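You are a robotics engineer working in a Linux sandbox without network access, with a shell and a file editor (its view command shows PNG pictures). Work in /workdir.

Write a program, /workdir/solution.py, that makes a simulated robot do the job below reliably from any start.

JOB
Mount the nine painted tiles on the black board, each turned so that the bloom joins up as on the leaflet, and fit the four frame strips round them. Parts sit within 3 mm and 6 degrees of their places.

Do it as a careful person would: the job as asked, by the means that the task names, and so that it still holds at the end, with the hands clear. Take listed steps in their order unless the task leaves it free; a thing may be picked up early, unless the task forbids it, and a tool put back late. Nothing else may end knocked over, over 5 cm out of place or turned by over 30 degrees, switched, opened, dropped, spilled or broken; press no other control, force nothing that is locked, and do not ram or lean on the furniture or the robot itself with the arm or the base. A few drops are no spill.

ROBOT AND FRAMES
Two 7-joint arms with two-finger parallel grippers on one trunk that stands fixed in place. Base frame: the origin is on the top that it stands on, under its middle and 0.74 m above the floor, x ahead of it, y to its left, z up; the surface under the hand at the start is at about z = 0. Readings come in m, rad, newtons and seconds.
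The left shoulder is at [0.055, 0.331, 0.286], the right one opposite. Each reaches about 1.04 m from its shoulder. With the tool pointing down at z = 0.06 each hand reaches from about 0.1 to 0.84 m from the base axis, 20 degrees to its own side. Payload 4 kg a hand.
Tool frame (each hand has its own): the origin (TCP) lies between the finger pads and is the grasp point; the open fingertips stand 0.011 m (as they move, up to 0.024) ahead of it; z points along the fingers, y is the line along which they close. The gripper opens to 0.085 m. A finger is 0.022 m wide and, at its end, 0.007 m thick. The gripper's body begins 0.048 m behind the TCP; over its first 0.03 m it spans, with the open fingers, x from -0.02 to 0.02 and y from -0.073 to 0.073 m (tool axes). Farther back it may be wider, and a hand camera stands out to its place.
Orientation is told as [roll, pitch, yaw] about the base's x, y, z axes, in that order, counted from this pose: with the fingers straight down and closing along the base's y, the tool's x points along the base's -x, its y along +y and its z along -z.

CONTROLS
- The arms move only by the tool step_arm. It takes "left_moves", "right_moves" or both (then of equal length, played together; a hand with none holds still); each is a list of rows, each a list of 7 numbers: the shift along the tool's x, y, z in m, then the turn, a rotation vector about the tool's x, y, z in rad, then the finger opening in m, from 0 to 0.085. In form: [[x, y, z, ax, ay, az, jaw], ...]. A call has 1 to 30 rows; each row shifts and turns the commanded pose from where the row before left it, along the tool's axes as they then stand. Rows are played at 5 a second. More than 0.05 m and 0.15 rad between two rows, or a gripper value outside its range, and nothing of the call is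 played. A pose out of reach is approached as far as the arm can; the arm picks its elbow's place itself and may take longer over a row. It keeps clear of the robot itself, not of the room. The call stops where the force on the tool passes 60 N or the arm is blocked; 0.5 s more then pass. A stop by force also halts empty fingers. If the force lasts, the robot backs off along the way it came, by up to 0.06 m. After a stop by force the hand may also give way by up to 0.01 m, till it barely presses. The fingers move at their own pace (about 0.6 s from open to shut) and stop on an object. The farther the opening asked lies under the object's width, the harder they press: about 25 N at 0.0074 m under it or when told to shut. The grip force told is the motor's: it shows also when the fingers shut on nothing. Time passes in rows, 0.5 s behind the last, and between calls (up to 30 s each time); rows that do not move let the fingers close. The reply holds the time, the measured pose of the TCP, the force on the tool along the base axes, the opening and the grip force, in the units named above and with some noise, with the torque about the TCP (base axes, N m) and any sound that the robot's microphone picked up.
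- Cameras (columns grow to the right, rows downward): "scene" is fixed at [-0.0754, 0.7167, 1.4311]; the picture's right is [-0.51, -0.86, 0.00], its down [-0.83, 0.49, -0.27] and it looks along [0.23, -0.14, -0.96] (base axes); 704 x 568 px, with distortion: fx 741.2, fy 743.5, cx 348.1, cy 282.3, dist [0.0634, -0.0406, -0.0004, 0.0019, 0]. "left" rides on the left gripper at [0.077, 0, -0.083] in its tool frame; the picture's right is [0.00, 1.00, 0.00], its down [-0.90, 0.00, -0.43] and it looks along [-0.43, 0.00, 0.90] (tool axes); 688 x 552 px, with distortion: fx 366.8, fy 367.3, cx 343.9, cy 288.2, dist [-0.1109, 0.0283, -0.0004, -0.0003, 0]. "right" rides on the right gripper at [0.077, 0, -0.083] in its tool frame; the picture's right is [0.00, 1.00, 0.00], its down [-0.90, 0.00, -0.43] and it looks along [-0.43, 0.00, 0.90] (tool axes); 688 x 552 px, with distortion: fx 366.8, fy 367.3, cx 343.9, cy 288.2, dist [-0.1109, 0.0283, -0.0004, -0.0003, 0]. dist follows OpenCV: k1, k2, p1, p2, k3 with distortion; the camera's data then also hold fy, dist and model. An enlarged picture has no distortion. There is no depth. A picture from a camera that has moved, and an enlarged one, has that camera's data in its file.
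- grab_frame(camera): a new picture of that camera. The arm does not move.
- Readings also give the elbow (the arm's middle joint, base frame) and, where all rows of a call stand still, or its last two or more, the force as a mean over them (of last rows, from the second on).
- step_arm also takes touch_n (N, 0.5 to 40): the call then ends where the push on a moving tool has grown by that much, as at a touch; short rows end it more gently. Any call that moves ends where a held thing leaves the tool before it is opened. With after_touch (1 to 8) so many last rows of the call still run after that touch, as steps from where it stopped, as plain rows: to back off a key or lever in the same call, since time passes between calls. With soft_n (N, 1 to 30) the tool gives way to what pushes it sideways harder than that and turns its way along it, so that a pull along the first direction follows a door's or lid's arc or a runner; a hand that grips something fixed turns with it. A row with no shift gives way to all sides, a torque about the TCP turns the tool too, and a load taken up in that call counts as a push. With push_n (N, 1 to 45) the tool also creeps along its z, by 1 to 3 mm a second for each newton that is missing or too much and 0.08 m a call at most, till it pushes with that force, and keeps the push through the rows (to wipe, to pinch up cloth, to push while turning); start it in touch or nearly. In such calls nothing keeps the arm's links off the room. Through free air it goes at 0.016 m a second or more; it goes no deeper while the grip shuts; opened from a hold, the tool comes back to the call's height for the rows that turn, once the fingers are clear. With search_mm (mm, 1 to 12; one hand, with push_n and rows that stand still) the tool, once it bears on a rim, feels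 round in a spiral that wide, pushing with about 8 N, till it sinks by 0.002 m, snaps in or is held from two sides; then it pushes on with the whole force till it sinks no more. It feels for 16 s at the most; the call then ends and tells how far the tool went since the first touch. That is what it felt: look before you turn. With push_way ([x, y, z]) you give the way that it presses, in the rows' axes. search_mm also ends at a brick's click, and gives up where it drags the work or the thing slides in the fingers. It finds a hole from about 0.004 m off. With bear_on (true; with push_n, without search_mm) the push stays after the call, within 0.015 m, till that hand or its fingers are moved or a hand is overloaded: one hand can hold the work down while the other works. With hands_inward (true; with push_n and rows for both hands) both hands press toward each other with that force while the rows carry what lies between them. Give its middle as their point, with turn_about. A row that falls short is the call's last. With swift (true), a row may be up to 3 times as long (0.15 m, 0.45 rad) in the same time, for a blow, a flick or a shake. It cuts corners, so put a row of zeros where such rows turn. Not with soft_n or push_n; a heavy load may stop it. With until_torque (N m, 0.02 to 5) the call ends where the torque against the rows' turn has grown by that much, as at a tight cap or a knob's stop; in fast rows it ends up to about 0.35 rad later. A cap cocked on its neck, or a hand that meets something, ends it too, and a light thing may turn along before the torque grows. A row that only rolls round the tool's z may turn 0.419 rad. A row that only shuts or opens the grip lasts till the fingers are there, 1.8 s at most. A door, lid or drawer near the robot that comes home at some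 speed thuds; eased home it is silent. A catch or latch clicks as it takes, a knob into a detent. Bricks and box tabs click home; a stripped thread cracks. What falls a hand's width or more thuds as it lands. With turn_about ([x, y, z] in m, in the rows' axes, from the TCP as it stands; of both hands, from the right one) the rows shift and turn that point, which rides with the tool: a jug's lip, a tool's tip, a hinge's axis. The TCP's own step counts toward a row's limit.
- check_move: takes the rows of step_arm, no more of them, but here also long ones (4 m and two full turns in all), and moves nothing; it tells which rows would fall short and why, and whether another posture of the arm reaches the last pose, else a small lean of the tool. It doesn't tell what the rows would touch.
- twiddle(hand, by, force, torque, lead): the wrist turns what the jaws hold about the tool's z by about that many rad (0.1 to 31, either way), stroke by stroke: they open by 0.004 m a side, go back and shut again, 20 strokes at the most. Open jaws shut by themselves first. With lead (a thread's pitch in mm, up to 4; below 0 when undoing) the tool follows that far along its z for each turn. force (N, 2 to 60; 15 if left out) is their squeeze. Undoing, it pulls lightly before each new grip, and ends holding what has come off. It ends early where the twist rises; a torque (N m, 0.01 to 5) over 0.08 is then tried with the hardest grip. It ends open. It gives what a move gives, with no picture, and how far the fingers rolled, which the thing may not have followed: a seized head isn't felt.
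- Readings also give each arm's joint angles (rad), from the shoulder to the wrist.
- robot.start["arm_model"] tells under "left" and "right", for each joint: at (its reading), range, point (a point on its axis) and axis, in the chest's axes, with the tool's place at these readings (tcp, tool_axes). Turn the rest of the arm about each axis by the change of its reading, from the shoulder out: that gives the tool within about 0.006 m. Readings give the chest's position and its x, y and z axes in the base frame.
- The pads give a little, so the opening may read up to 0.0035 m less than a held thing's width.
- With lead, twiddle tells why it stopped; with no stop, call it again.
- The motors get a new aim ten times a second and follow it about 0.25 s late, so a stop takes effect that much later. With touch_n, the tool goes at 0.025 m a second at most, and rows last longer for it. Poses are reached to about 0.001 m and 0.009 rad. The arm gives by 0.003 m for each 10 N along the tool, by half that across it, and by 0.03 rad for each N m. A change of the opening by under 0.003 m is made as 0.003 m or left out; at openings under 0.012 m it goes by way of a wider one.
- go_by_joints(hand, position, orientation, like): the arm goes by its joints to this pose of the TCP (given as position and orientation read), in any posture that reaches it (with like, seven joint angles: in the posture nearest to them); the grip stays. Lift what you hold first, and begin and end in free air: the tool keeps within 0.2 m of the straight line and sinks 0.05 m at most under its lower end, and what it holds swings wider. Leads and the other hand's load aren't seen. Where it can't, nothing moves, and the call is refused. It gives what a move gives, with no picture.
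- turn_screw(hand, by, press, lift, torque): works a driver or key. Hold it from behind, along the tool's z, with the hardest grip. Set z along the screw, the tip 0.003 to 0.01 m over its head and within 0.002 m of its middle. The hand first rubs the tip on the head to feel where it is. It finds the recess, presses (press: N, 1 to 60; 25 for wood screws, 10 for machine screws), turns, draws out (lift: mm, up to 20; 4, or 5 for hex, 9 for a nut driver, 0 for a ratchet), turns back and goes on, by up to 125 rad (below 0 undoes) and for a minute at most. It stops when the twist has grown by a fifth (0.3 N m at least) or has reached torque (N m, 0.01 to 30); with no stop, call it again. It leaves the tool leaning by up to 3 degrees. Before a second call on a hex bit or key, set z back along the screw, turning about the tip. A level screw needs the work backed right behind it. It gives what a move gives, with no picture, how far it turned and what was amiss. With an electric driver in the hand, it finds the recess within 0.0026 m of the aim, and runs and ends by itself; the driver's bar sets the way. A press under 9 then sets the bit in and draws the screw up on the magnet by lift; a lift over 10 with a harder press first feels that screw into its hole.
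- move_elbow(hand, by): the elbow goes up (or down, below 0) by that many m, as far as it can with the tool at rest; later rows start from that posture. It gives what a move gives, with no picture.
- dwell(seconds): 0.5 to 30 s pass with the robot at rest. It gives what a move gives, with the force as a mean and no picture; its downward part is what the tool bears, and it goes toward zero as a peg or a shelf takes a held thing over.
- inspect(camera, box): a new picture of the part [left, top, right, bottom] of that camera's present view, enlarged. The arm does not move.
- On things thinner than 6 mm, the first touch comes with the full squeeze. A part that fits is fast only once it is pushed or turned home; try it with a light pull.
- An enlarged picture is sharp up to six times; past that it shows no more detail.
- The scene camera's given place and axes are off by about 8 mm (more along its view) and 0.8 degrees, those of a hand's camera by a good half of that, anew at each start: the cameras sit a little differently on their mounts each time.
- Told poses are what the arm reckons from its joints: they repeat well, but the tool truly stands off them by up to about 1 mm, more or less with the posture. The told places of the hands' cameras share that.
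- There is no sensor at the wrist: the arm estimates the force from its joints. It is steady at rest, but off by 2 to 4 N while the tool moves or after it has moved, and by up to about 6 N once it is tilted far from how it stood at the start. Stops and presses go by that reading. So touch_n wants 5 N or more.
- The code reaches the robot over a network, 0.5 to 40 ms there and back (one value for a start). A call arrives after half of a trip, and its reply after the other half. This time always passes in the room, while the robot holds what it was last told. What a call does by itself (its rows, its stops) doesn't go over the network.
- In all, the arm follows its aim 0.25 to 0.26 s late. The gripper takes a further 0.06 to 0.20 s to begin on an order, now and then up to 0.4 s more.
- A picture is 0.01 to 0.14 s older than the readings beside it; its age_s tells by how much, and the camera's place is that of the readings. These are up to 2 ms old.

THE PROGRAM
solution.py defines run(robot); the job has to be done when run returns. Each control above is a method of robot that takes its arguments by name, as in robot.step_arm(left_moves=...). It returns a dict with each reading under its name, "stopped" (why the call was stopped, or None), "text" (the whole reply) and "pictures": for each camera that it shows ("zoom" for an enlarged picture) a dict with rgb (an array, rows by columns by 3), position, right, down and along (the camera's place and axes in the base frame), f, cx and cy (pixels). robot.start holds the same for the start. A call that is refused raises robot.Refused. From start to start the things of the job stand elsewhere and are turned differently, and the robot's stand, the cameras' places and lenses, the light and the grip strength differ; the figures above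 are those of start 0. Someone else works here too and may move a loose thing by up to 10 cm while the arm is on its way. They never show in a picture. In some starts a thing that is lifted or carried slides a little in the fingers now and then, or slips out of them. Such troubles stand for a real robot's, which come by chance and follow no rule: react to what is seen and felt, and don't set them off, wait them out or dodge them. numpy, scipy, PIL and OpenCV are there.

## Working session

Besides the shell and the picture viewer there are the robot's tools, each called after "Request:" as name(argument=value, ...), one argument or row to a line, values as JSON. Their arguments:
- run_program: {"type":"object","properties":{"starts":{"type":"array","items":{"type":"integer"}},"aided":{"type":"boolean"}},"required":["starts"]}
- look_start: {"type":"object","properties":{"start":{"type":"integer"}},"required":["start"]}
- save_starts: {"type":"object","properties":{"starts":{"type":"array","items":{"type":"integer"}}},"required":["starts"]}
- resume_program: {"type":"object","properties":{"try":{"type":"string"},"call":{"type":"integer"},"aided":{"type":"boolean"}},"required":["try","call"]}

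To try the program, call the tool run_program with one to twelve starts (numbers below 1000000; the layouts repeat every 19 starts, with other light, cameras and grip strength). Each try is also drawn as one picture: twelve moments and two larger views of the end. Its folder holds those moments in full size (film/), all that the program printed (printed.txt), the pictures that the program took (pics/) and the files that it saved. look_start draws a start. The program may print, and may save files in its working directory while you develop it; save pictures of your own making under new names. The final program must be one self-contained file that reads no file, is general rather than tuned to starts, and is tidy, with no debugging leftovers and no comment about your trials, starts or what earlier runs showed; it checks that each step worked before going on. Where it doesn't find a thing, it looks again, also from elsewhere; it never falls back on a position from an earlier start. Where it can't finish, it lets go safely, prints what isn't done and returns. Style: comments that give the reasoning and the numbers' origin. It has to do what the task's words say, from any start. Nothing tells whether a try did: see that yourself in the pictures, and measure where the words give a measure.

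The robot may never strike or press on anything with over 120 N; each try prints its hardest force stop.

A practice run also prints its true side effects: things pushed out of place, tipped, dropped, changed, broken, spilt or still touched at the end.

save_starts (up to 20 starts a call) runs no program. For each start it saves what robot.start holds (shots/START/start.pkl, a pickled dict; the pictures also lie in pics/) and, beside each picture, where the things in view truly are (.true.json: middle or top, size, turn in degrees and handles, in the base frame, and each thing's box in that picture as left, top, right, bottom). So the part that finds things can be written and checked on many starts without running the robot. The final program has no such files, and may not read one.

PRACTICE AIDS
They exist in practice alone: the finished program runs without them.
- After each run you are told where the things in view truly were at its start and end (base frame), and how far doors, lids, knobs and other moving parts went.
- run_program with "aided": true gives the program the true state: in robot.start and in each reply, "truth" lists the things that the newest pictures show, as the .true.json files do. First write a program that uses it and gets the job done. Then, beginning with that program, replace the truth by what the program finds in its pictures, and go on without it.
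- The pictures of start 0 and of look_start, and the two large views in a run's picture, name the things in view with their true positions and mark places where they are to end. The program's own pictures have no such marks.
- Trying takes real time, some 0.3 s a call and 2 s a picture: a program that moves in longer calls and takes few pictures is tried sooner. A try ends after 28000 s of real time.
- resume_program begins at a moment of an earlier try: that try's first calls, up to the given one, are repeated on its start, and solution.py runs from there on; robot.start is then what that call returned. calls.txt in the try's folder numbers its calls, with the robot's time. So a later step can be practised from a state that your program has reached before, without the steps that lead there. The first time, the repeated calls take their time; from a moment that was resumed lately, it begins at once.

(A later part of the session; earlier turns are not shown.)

```bash
cd /workdir && cp solution.py final_053.py && sed -n 1,560p solution.py
```

```text
"""Mounts the nine bloom tiles on the black board and fits the four frame strips round them.

1. Both hands sweep the table with their cameras, find the board and the parts, and read the
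   leaflet's view FROM ABOVE, which gives each tile's painting, place and turn.
2. A hand calibrates its camera on the board before it touches anything.
3. The tiles, then the strips, are moved one by one. Each move is planned clear of all that is
   known; the part is measured again before the grasp, in the fingers, and on the board.
4. A part that slips, is moved or is not found seated is looked for from several sides and counts
   as loose again. If it has toppled, it is first set upright on a free spot of the table.
5. At the end all parts are measured on the board once more, and the hands go aside.

Lengths are in m and angles in rad. A pose is a 4 x 4 matrix in the base frame, or the six
numbers x, y, z, yaw, pitch, roll.
"""
import functools
import itertools
from dataclasses import dataclass, replace

import cv2
import numpy as np
from scipy.spatial.transform import Rotation

QUARTER = np.pi / 2

# The kit, as measured with the hand cameras.
BOARD, BOARD_TOP = 0.244, 0.013
PITCH, PEG, PEG_TOP, PEG_CHAMFER = 0.066, 0.024, 0.0225, 0.0025
DOWEL_ALONG, DOWEL_OUT, DOWEL_RADIUS, DOWEL_TOP = 0.070, 0.113, 0.003, 0.035
TILE, SOCKET = np.array([0.052, 0.052, 0.020]), 0.0255
STRIP = np.array([0.242, 0.018, 0.022])
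HOLE_RADIUS = 0.0038
CELLS = [(column * PITCH, row * PITCH) for row in (1, 0, -1) for column in (-1, 0, 1)]

# The leaflet is an A3 card that leans back; its view FROM ABOVE is a square low on its right.
CARD_WIDTH, CARD_LENGTH, CARD_LEAN = 0.42, 0.30, np.radians(30)
PANEL, PANEL_HEIGHT, PANEL_RIGHT = 0.103, 0.060, 0.101

# The clock face of the kit next door lies on a rest and can overhang a strip.
DISC_RADIUS, DISC_BOTTOM, DISC_TOP, REST = 0.09, 0.045, 0.051, 0.075


# ---------------------------------------------------------------- geometry

def rigid(x=0.0, y=0.0, z=0.0, yaw=0.0, pitch=0.0, roll=0.0):
    (cy, cp, cr), (sy, sp, sr) = np.cos([yaw, pitch, roll]), np.sin([yaw, pitch, roll])
    return np.array([[cy * cp, cy * sp * sr - sy * cr, cy * sp * cr + sy * sr, x],
                     [sy * cp, sy * sp * sr + cy * cr, sy * sp * cr - cy * sr, y],
                     [-sp, cp * sr, cp * cr, z],
                     [0.0, 0.0, 0.0, 1.0]])


def numbers(pose):
    """The inverse of rigid()."""
    return np.r_[pose[:3, 3], np.arctan2(pose[1, 0], pose[0, 0]),
                 -np.arcsin(np.clip(pose[2, 0], -1, 1)), np.arctan2(pose[2, 1], pose[2, 2])]


def inverse(pose):
    return np.linalg.inv(pose)


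def apply(pose, points):
    return np.asarray(points) @ pose[:3, :3].T + pose[:3, 3]


def apart(a, b):
    """The distance and the angle between two poses."""
    cosine = (np.trace(a[:3, :3].T @ b[:3, :3]) - 1) / 2
    return np.linalg.norm(a[:3, 3] - b[:3, 3]), np.arccos(np.clip(cosine, -1, 1))


def nearest_turn(angle, to, period=2 * np.pi):
    """The angle plus as many periods as bring it closest to another."""
    return angle + period * np.round((to - angle) / period)


def corners(low, high):
    return np.array(list(itertools.product(*zip(low, high))))


def square(side, *heights):
    half = side / 2
    return np.array([(x, y, z) for x in (-half, half) for y in (-half, half) for z in heights])


def circle(radius, *heights, count=16):
    turns = np.linspace(0, 2 * np.pi, count, endpoint=False)
    return np.array([(radius * np.cos(t), radius * np.sin(t), z) for t in turns for z in heights])


def lattice(low, high, spacing):
    """Points that fill a box, its faces included."""
    axes = [np.linspace(a, b, int(np.ceil((b - a) / spacing)) + 1) for a, b in zip(low, high)]
    return np.stack(np.meshgrid(*axes), -1).reshape(-1, len(axes))


# The board's frame lies on the table under its middle, x and y as right and up on the leaflet.
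# A part's frame is at its middle: a tile's axes are the board's once it is mounted, and a
# strip's y points to its long side. Each solid below is the convex hull of its points.
SLAB = square(BOARD, 0, BOARD_TOP)
PEGS = [np.r_[square(PEG, BOARD_TOP, PEG_TOP - PEG_CHAMFER), square(PEG - 2 * PEG_CHAMFER, PEG_TOP)]
        + (x, y, 0) for x, y in CELLS]
DOWELS = [apply(rigid(yaw=k * QUARTER) @ rigid(x, DOWEL_OUT), circle(DOWEL_RADIUS, BOARD_TOP, DOWEL_TOP - 0.0005))
          for k in range(4) for x in (-DOWEL_ALONG, DOWEL_ALONG)]
TILE_BODY = corners(-TILE / 2, TILE / 2)
STRIP_BODY = np.array([(x - np.sign(x) * STRIP[1] * (y < 0), y, z) for x, y, z in corners(-STRIP / 2, STRIP / 2)])
HOLES = [circle(HOLE_RADIUS, 0) + (x, 0, 0) for x in (-DOWEL_ALONG, DOWEL_ALONG)]
TILE_PLACES = [rigid(x, y, BOARD_TOP + TILE[2] / 2) for x, y in CELLS]
STRIP_PLACES = [rigid(yaw=k * QUARTER) @ rigid(0, DOWEL_OUT, BOARD_TOP + STRIP[2] / 2) for k in range(4)]


# ---------------------------------------------------------------- the hand's shape

DOWN = np.diag([-1.0, 1.0, -1.0, 1.0])  # the tool's axes at orientation [0, 0, 0]
OPEN = 0.085
MOUNT = rigid(0.077, 0, -0.083, QUARTER, 0, np.radians(-25.5))  # the camera's told place in the tool's frame
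THIN_END = 0.006  # a finger is its bare pad only over this last length


def fingertip(opening):
    """How far the tips stand ahead of the TCP: they swing on 57 mm links, from 11 to 24.5 mm."""
    return np.sqrt(0.0571 ** 2 - (opening / 2 - 0.0055) ** 2) - 0.0325


def finger_boxes(opening):
    """Pad, backing and knuckle of both fingers: (low, high) in the tool frame."""
    y, tip = opening / 2, fingertip(opening)
    finger = [((-0.011, y, tip - 0.038), (0.011, y + 0.0065, tip)),
              ((-0.008, y, tip - 0.038), (0.008, y + 0.0135, tip - THIN_END)),
              ((-0.020, y, tip - 0.062), (0.020, y + 0.035, tip - 0.038))]
    return finger + [((a[0], -b[1], a[2]), (b[0], -a[1], b[2])) for a, b in finger]


WRIST_BOXES = [((-0.020, -0.074, -0.095), (0.020, 0.074, -0.048)),  # palm
               ((-0.040, -0.045, -0.350), (0.040, 0.045, -0.085)),  # body and wrist
               ((0.035, -0.018, -0.135), (0.100, 0.018, -0.083)),  # camera on its stalk
               ((0.035, -0.047, -0.180), (0.080, 0.047, -0.135)),  # housing behind the camera
               ((-0.060, -0.016, -0.130), (-0.035, 0.016, -0.088))]  # box opposite the camera




# ---------------------------------------------------------------- pictures

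def blur(image, sigma):
    return cv2.GaussianBlur(image, (0, 0), sigma)


def camera_pose(picture):
    pose = np.eye(4)
    pose[:3, :3] = Rotation.from_matrix(np.c_[picture["right"], picture["down"], picture["along"]]).as_matrix()
    pose[:3, 3] = picture["position"]
    return pose


class View:
    """A hand camera's picture, free of distortion, with the pose that it was taken from."""

    def __init__(self, picture, arm):
        self.arm, self.told, self.f = arm, camera_pose(picture), picture["f"]
        self.zoom = self.f / arm.lens["f"]
        self.centre = np.array([picture["cx"], picture["cy"]]) - 0.5  # told from a pixel's corner
        rgb = picture["rgb"]
        self.free = np.ones(rgb.shape[:2], np.uint8)
        if "dist" in picture:
            lens = np.array([[self.f, 0, self.centre[0]], [0, picture["fy"], self.centre[1]], [0, 0, 1]])
            border = 40  # straightening a barrel lens pushes the picture's rim outward
            self.centre = self.centre + border
            plain = np.array([[self.f, 0, self.centre[0]], [0, self.f, self.centre[1]], [0, 0, 1]])
            size = (rgb.shape[1] + 2 * border, rgb.shape[0] + 2 * border)
            maps = cv2.initUndistortRectifyMap(lens, np.asarray(picture["dist"]), None, plain, size, cv2.CV_32FC1)
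            rgb = cv2.remap(rgb, *maps, cv2.INTER_CUBIC, borderMode=cv2.BORDER_REPLICATE)
            self.free = cv2.remap(self.free, *maps, cv2.INTER_NEAREST)
        self.rgb = rgb
        margin = 0.001 if arm.calibrated else 0.005  # the told mount is some 5 mm off
        for low, high in finger_boxes(arm.opening):
            box = corners(np.subtract(low, margin), np.add(high, margin))
            self.free = self.without(apply(self.tool, box))

    @property
    def pose(self):
        return self.told @ self.arm.correction

    @property
    def tool(self):
        """The tool's pose at the moment of the picture, finer than the readings give it."""
        return self.told @ inverse(MOUNT)

    def pixels(self, in_camera):
        return in_camera[..., :2] / np.maximum(in_camera[..., 2:], 0.005) * self.f + self.centre

    def project(self, points):
        return self.pixels(apply(inverse(self.pose), points))

    def at_height(self, pixels, z):
        """Where the rays through some pixels come down to the height(s) z."""
        pose = self.pose
        rays = np.c_[(np.asarray(pixels, float) - self.centre) / self.f, np.ones(len(pixels))] @ pose[:3, :3].T
        return pose[:3, 3] + rays * ((z - pose[2, 3]) / np.minimum(rays[:, 2], -0.01))[:, None]

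    def without(self, *solids):
        """The mask of usable pixels, less those that some solids cover."""
        free = self.free.copy()
        for solid in solids:
            hull = cv2.convexHull(np.clip(self.project(solid), -2e4, 2e4).astype(np.int32))
            cv2.fillConvexPoly(free, hull, 0)
        return free

    def shows(self, points):
        """The share of some points that lie in the usable picture."""
        return sample(self.free, self.project(points)[None], nearest=True).mean()

    def channel(self, name):
        """A grey picture in which one kind of thing is high and its surroundings are low.

        "dark": the board and holes. "colour": paint. "warm", "tan" and "oak": wood, by ever stricter tests.
        "light wood" and "socket": a tile's underside and the hole in it. "no blue", "no green": ink and paint.
        """
        red, green, blue = cv2.split(blur(self.rgb.astype(np.float32), 0.7))
        most, least = np.maximum(np.maximum(red, green), blue), np.minimum(np.minimum(red, green), blue)
        if name == "dark":
            return -most / max(np.median(most[self.free > 0]), 60.0)
        if name == "colour":
            return (most - least) / (most + 20)
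        if name in ("no blue", "no green"):  # oak print and black lack blue, purple and black lack green
            return -(blue if name == "no blue" else green) / 150
        if name in ("light wood", "socket"):
            return self.channel("dark") * np.clip(self.channel("warm") / 0.35, 0, 1) * (1 if name == "socket" else -1)
        if name == "warm":  # oak has 0.4 of the light round it; a pixel's own light would shift dark edges
            light = blur(cv2.dilate(red + blue, np.ones((7, 7))), 2)
            return np.clip((red - blue) / (light + 20) / 0.4, -0.1, 1)
        # In oak, green lies 0.6 of the way from blue to red, unlike in red or yellow paint.
        hue = np.exp(-((green - blue) / np.maximum(red - blue, 5) - 0.6) ** 2 / 0.06)
        return np.clip((red - blue) / (red + blue + 20) / 0.4, -0.1, 1) * (hue if name == "oak" else 1)


def sample(image, pixels, nearest=False):
    pixels = np.clip(pixels, -1e4, 1e4).astype(np.float32)
    return cv2.remap(image, pixels[..., 0], pixels[..., 1], cv2.INTER_NEAREST if nearest else cv2.INTER_LINEAR)


def plane_grid(half, spacing):
    """x and y of a square grid round the origin; x grows with the columns, y with the rows."""
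    steps = np.arange(-round(half / spacing), round(half / spacing) + 1) * spacing
    return np.meshgrid(steps, steps)


def scan(view, image, z, shape, half, yaws, spacing, count):
    """The best few (score, pose) of a flat shape at height z anywhere in a picture.

    shape(x, y) gives two masks: where the image should be high and where it should be low.
    The score is the difference of the two means, taken in a map of the table from above.
    """
    middle = view.at_height([view.centre - (0, 0.2 * view.f)], z)[0]
    x, y = plane_grid(min(0.5, 1.3 * np.linalg.norm(middle - view.pose[:3, 3])), spacing)
    x, y = x + middle[0], y + middle[1]
    pixels = view.project(np.stack([x, y, np.full_like(x, z)], -1))
    seen = sample(view.free, pixels, nearest=True) > 0
    if not seen.any():
        return []
    top = sample(image, pixels)
    top = np.where(seen, top - np.median(top[seen]), 0).astype(np.float32)  # unseen counts as table
    u, v = plane_grid(half, spacing)
    best, best_yaw = np.full(top.shape, -np.inf), np.zeros(top.shape)
    for yaw in yaws:
        high, low = shape(u * np.cos(yaw) + v * np.sin(yaw), v * np.cos(yaw) - u * np.sin(yaw))
        score = cv2.filter2D(top, -1, (high / high.sum() - low / low.sum()).astype(np.float32),
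                             borderType=cv2.BORDER_CONSTANT)
        best_yaw[score > best] = yaw
        best = np.maximum(best, score)
    found = []
    for _ in range(count):
        at = np.unravel_index(best.argmax(), best.shape)
        found.append((best[at], rigid(x[at], y[at], 0, best_yaw[at])))
        high, _ = shape(*apply(inverse(found[-1][1]), np.stack([x, y, 0 * x], -1))[..., :2].transpose(2, 0, 1))
        hull = cv2.convexHull(cv2.findNonZero(high.astype(np.uint8)))
        best[cv2.dilate(cv2.fillConvexPoly(np.zeros(top.shape, np.uint8), hull, 1), np.ones((5, 5))) > 0] = -np.inf
    return found


# ---------------------------------------------------------------- fitting outlines

def gauss_newton(residual, x, spread, noise, steps, scale=np.inf):
    """Least squares with a prior x = 0 +- spread; a spread of 0 fixes that number.

    Residuals well beyond `scale` are outliers and lose their weight.
    """
    free = np.flatnonzero(spread)
    x, prior = x.copy(), 1 / np.asarray(spread, float)[free] ** 2
    for _ in range(steps):
        r = residual(x)
        slopes = np.array([(residual(x + 1e-4 * np.eye(len(x))[i]) - r) / 1e-4 for i in free])
        weighted = slopes / (1 + (r / scale) ** 2) / noise ** 2
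        x[free] -= np.linalg.solve(weighted @ slopes.T + np.diag(prior), weighted @ r + prior * x[free])
    return x


def outline_edges(view, image, free, solid, to_camera, reach, foot):
    """Looks across a convex solid's outline for the place where the image falls off.

    Returns points on the solid's edges, their outward normals in the picture, the pixels found
    and which of them are real edges. Stretches that are hidden, out of view or below `foot` are left out.
    """
    pixels = view.pixels(apply(to_camera, solid))
    hull = cv2.convexHull(np.clip(pixels, -1e4, 1e4).astype(np.float32), returnPoints=False)[:, 0]
    points, normals = [], []
    for i, j in zip(hull, np.roll(hull, -1)):
        along = pixels[j] - pixels[i]
        length = max(np.linalg.norm(along), 1e-6)
        count = int(np.clip(length / (5 * view.zoom), 1, 60))
        points.append(solid[i] + np.outer((np.arange(count) + 0.5) / count, solid[j] - solid[i]))
        normals.append(np.tile([along[1] / length, -along[0] / length], (count, 1)))
    points, normals = np.concatenate(points), np.concatenate(normals)
    step = 0.5 * max(1.0, view.zoom / 2)
    offsets = np.arange(-round(reach / step) - 3, round(reach / step) + 4) * step
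    lines = view.pixels(apply(to_camera, points))[:, None] + offsets[:, None] * normals[:, None]
    seen = sample(free, lines, nearest=True).all(1) & (points[:, 2] > foot)
    if not seen.any():
        return points[seen], normals[seen], normals[seen], seen[seen]
    points, normals, lines = points[seen], normals[seen], lines[seen]
    profile = sample(image, lines)
    fall, offsets = profile[:, :-4] - profile[:, 4:], offsets[3:-3]
    before, top, after = fall[:, :-2], fall[:, 1:-1], fall[:, 2:]
    peaks = (top > 0.06) & (top >= before) & (top >= after)  # grain stays under 0.06 in all channels
    best = np.arange(len(top)), (peaks * top * (1 - 0.4 * (offsets / reach) ** 2)).argmax(1)  # nearer ones count more
    bend = np.minimum((before - 2 * top + after)[best], -1e-6)
    offset = offsets[best[1]] + step * 0.5 * (before - after)[best] / bend  # the top of a parabola through the peak
    return points, normals, lines[:, lines.shape[1] // 2] + offset[:, None] * normals, peaks[best]


def fit_outlines(views, groups, locate, spread, reaches, covers=()):
    """Moves a model till its outlines lie on the edges in some pictures.

    groups: (channel, solids). locate(view, x) is the model's pose in that camera for the unknowns
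    x, whose prior is 0 +- spread. Each round looks for edges within the next of `reaches` (in m),
    but not where `covers` hide the model. Blur makes an outline seem a little wider or narrower,
    so each group's swelling is an unknown too.
    Returns x and, for each group, how many outline points are in view and how many of them fit.
    """
    size = len(spread)
    x, spread = np.zeros(size + len(groups)), np.r_[spread, [1.0] * len(groups)]
    images = [[view.channel(name) for name, _ in groups] for view in views]
    masks = [view.without(*covers) for view in views]
    for reach in reaches:
        edges = []
        for view, channels, free in zip(views, images, masks):
            to_camera = locate(view, x[:size])
            for g, (name, solids) in enumerate(groups):
                foot = 0.001 if name == "dark" else -np.inf  # a dark thing's foot merges with its shadow
                depths = [max(apply(to_camera, solid.mean(0))[2], 0.08) for solid in solids]
                found = [outline_edges(view, channels[g], free, solid, to_camera, max(reach * view.f / depth, 3), foot)
                         for solid, depth in zip(solids, depths)]
                edges.append((view, g, *map(np.concatenate, zip(*found))))
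        group = np.concatenate([np.full(len(edge[2]), edge[1]) for edge in edges])
        real = np.concatenate([edge[5] for edge in edges])

        def misses(x):  # in pixels of the plain picture
            return np.concatenate([
                (((view.pixels(apply(locate(view, x[:size]), points)) - pixels) * normals).sum(1) + x[size + g])
                / view.zoom for view, g, points, normals, pixels, _ in edges])

        if real.sum() >= 10:
            # Neighbouring points share their errors: all together count as about 20 of 0.3 px.
            x = gauss_newton(lambda x: misses(x)[real], x, spread, 0.3 * np.sqrt(real.sum() / 20), 4,
                             scale=max(0.5, 300 * reach))
    fits = real & (abs(misses(x)) < (1.0 if len(views) == 1 else 1.5))  # the arm's poses agree to 1 mm only
    return x[:size], np.bincount(group, minlength=len(groups)), np.bincount(group[fits], minlength=len(groups))


def fit_pose(views, groups, pose, spread, reaches, covers=()):
    """fit_outlines for a thing's pose; the spread is along the thing's own axes."""
    to_camera = {view: inverse(view.pose) @ pose for view in views}
    x, seen, fits = fit_outlines(views, groups, lambda view, x: to_camera[view] @ rigid(*x), spread, reaches, covers)
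    return pose @ rigid(*x), seen, fits


FLAT = (0.02, 0.02, 0, 0.2, 0, 0)  # the spread of a thing that lies flat at a known height
FREE = (0.02, 0.02, 0.02, 0.2, 0.2, 0.2)
WIDE, NARROW = (0.008, 0.005, 0.003, 0.0015, 0.0015), (0.003, 0.0015, 0.0015)
BOARD_OUTLINES = [("dark", [SLAB]), ("warm", PEGS), ("warm", DOWELS)]


# ---------------------------------------------------------------- finding the things

def board_guesses(view):
    """Dark between the nine cells and along the rim; lighter on the cells, bare or tiled, and round it."""
    def shape(x, y):
        out = np.maximum(abs(x), abs(y))
        off_cell = np.maximum(abs(x - nearest_turn(0, x, PITCH)), abs(y - nearest_turn(0, y, PITCH)))
        cell = (off_cell < PEG / 2) & (out < 1.5 * PITCH)
        dark = (out < BOARD / 2) & ((off_cell > TILE[0] / 2) | (out > 1.5 * PITCH))
        return dark, cell | ((out > BOARD / 2) & (out < BOARD / 2 + 0.008))
    return scan(view, view.channel("dark"), BOARD_TOP + 0.004, shape, 0.19, np.radians(np.arange(0, 90, 3)), 0.004, 2)


def strip_guesses(view):
    """A band of oak with something else on both sides and beyond its ends."""
    def shape(x, y):
        band = (abs(x) < 0.11) & (abs(y) < 0.009)
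        beside = (abs(x) < 0.11) & (abs(abs(y) - 0.021) < 0.004)
        return band, beside | ((abs(abs(x) - 0.135) < 0.015) & (abs(y) < 0.009))
    return scan(view, view.channel("oak"), 0.75 * STRIP[2], shape, 0.152, np.radians(np.arange(0, 180, 3)), 0.004, 6)


def find_disc(view):
    """(quality, pose) of the clock face: a dark or coloured ring, not oak, with a round outline."""
    def shape(x, y):
        radius = np.hypot(x, y)
        return abs(radius - DISC_RADIUS + 0.012) < 0.011, abs(radius - DISC_RADIUS - 0.008) < 0.007
    image = view.channel("colour") - view.channel("oak").clip(0) + view.channel("dark")
    for _, guess in scan(view, image, DISC_TOP, shape, 0.11, [0.0], 0.004, 1):
        rim = [("no green", [circle(DISC_RADIUS, DISC_TOP, count=64)])]
        pose, seen, fits = fit_pose([view], rim, guess, (0.02, 0.02, 0.002, 0, 0, 0), WIDE)
        if seen[0] >= 40 and fits[0] >= 0.75 * seen[0]:
            return fits[0], pose
    return 0, None


def quads(mask, least):
    """The corners of each four-cornered patch or hole in a mask that has at least so many pixels."""
    mask = cv2.morphologyEx(mask.astype(np.uint8), cv2.MORPH_OPEN, np.ones((2, 2)))
    for contour in cv2.findContours(mask, cv2.RETR_LIST, cv2.CHAIN_APPROX_SIMPLE)[0]:
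        hull = cv2.convexHull(contour)
        if cv2.contourArea(contour) >= max(least, 0.9 * cv2.contourArea(hull)):
            quad = cv2.approxPolyDP(hull, 0.03 * cv2.arcLength(hull, True), True)[:, 0]
            if len(quad) == 4:
                yield quad


def underside_guesses(view):
    """The poses that a tile would have if a patch of light wood were its underside, or a hole in one its socket."""
    wood = view.channel("light wood")
    for level, side in itertools.product((0.5, 0.7, 0.9, 1.1), (TILE[0], SOCKET)):
        for quad in quads(wood > level, 200):
            model, rays = square(side, 0)[[0, 1, 3, 2]], (quad - view.centre) / view.f
            _, turns, shifts, _ = cv2.solvePnPGeneric(model, rays, np.eye(3), None, flags=cv2.SOLVEPNP_IPPE)
            for turn, shift in zip(turns, shifts):  # a small square looks much alike under two tilts
                face = np.r_[np.c_[cv2.Rodrigues(turn)[0], shift], [(0, 0, 0, 1)]]
                pose = view.pose @ face @ rigid(roll=np.pi * (face[:3, 2] @ face[:3, 3] < 0)) @ rigid(z=TILE[2] / 2)
                if -0.015 < pose[2, 3] < 0.075:
                    yield pose


PANEL_CORNERS = np.array([(-1, -1, 0), (-1, 1, 0), (1, 1, 0), (1, -1, 0)]) * PANEL / 2
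PANEL_ON_CARD = rigid(0, 0, PANEL_HEIGHT, roll=QUARTER - CARD_LEAN)


def find_panel(view):
    """The pose of the leaflet's view FROM ABOVE (x right, y up the card), or None.

    Of all four-cornered patches of ink only this one is a square of the right size when its
    corners are set at the heights that they have on the leaning card.
    """
    model = apply(PANEL_ON_CARD, PANEL_CORNERS)
    flat, best = model[:, :2] @ (1, 1j), (0.004, None)
    for level in (60, 85, 110, 135):
        for quad, shift in itertools.product(quads(view.rgb[..., 2] < level, 900), range(4)):
            seen = view.at_height(np.roll(quad, shift, 0), model[:, 2])[:, :2] @ (1, 1j)
            yaw = np.angle(np.vdot(flat, seen - seen.mean()))
            miss = abs(seen - seen.mean() - flat * np.exp(1j * yaw)).max()
            pose = rigid(seen.mean().real, seen.mean().imag, 0, yaw) @ PANEL_ON_CARD
            if miss < best[0] and is_framed(view, pose):
                best = (miss, pose)
    return best[1]


def is_framed(view, panel):
    """Whether a panel shows oak all round and colour in its nine cells."""
    scale = PANEL / BOARD
    frame = np.concatenate([apply(place, [(x, 0, 0) for x in (-0.04, 0, 0.04)]) for place in STRIP_PLACES])
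    cells = np.array([(x + 0.01, y + 0.01, 0) for x, y in CELLS])
    warm, colour = (sample(view.channel(name), view.project(apply(panel, points * (scale, scale, 0)))[None])
                    for name, points in (("tan", frame), ("colour", cells)))
    return np.mean(warm > 0.5) > 0.8 and np.median(colour) > 0.4


# ---------------------------------------------------------------- the tiles' paintings

SAMPLES = 48  # a painting is compared on 48 x 48 points ...
PAINTED = 0.048  # ... over its inner 48 mm, as the leaflet draws lines along the tiles' edges
INK = 0.0011  # the width of those lines at full size; they lie above and left of the edges that they mark
TILE_TOP = rigid(z=TILE[2] / 2)


def cut_out(view, rgb, top, side=PAINTED):
    """The picture of a square in the xy plane of the pose `top`."""
    quad = view.project(apply(top, np.array([(-1, -1, 0), (1, -1, 0), (1, 1, 0), (-1, 1, 0)]) * side / 2))
    size = 2 * SAMPLES
    warp = cv2.getPerspectiveTransform(np.float32([(0, 0), (size, 0), (size, size), (0, size)]) - 0.5, np.float32(quad))
    fine = cv2.warpPerspective(rgb, warp, (size, size), flags=cv2.INTER_LINEAR | cv2.WARP_INVERSE_MAP)
    return cv2.resize(fine, (SAMPLES, SAMPLES), interpolation=cv2.INTER_AREA)


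def pattern(patch, sigma):
    """A patch's lines at one scale, evened out in contrast. The glaze's sheen is white, so grey is taken out."""
    colour = patch - patch.mean(2, keepdims=True)
    lines = blur(colour, sigma) - blur(colour, 3 * sigma)
    return lines / np.sqrt(blur((lines ** 2).mean(2), 4 * sigma) + 9.0)[..., None]  # 3 levels are grain


def unit(rows):
    rows = rows - rows.mean(-1, keepdims=True)
    return rows / (np.linalg.norm(rows, axis=-1, keepdims=True) + 1e-6)


def ceiling(patch, other):
    """The levels that cut off as much of each colour in a patch as a bright camera has burnt out in another."""
    kept = (other < 245).mean((0, 1))  # grain reaches 10 levels below white
    return np.float32([np.quantile(patch[..., k], kept[k]) for k in range(3)])


def fit_painting(views, painting, pose, spread):
    """Moves a tile till its painting matches some pictures, from coarse to fine: (pose, mean correlation)."""
    images, x = [view.rgb.astype(np.float32) for view in views], np.zeros(6)

    def patches(x):
        return [cut_out(view, rgb, pose @ TILE_TOP @ rigid(*x)) for view, rgb in zip(views, images)]

    def lines(patches, ceilings):
        return np.concatenate([unit(pattern(np.minimum(*pair), sigma).ravel()) for pair in zip(patches, ceilings)])

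    for sigma in (3.0, 1.5, 0.8):
        seen = patches(x)
        wanted = lines([painting] * len(seen), [ceiling(painting, patch) for patch in seen])
        ceilings = [ceiling(patch, painting) for patch in seen]
        x = gauss_newton(lambda x: lines(patches(x), ceilings) - wanted, x, spread, 0.05, 5)
    return pose @ TILE_TOP @ rigid(*x) @ inverse(TILE_TOP), lines(patches(x), ceilings) @ wanted / len(views)


class Bloom:
    """The nine paintings, cut from an enlarged picture of the leaflet's view FROM ABOVE."""

    YAWS = np.radians(np.arange(0, 360, 10))
    SPACING = 0.0025

    def __init__(self, view, panel):
        scale, rgb = PANEL / (BOARD + INK), view.rgb.astype(np.float32)
        middles = [panel @ rigid((x + INK / 2) * scale, (y - INK / 2) * scale) for x, y in CELLS]
        self.paintings = [cut_out(view, rgb, middle, PAINTED * scale) for middle in middles]
        # For a first guess, each painting's inner disc is kept coarsely, in every turn.
        x, y = plane_grid(PAINTED / 2, self.SPACING)
        self.disc = np.hypot(x, y) < PAINTED / 2
        turned = np.exp(-1j * self.YAWS)[:, None] * (x + 1j * y)[self.disc]
        pixels = (np.stack([turned.real, turned.imag], -1) / PAINTED * SAMPLES + (SAMPLES - 1) / 2).clip(0, SAMPLES - 1)
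        self.discs = np.array([unit(sample(blur(p, 1.5), pixels).reshape(len(self.YAWS), -1)) for p in self.paintings])

    def guesses(self, view):
        """(correlation, tile number, pose) for each patch of colour that is a tile's size."""
        def shape(x, y):
            return np.hypot(x, y) < 0.022, abs(np.hypot(x, y) - 0.045) < 0.008

        found, rgb = [], view.rgb.astype(np.float32)
        x, y = plane_grid(PAINTED / 2 + 0.025, self.SPACING)  # most of the colour may lie on a tile's side
        inset = len(self.disc) // 2 * self.SPACING  # from a window's corner to its middle
        for score, spot in scan(view, view.channel("colour"), TILE[2], shape, 0.056, [0.0], 0.004, 40):
            if score < 0.05:
                break
            smooth = blur(rgb, 0.001 * view.f / np.linalg.norm(spot[:3, 3] - view.pose[:3, 3]))
            top = sample(smooth, view.project(apply(spot, np.stack([x, y, np.full_like(x, TILE[2])], -1))))
```

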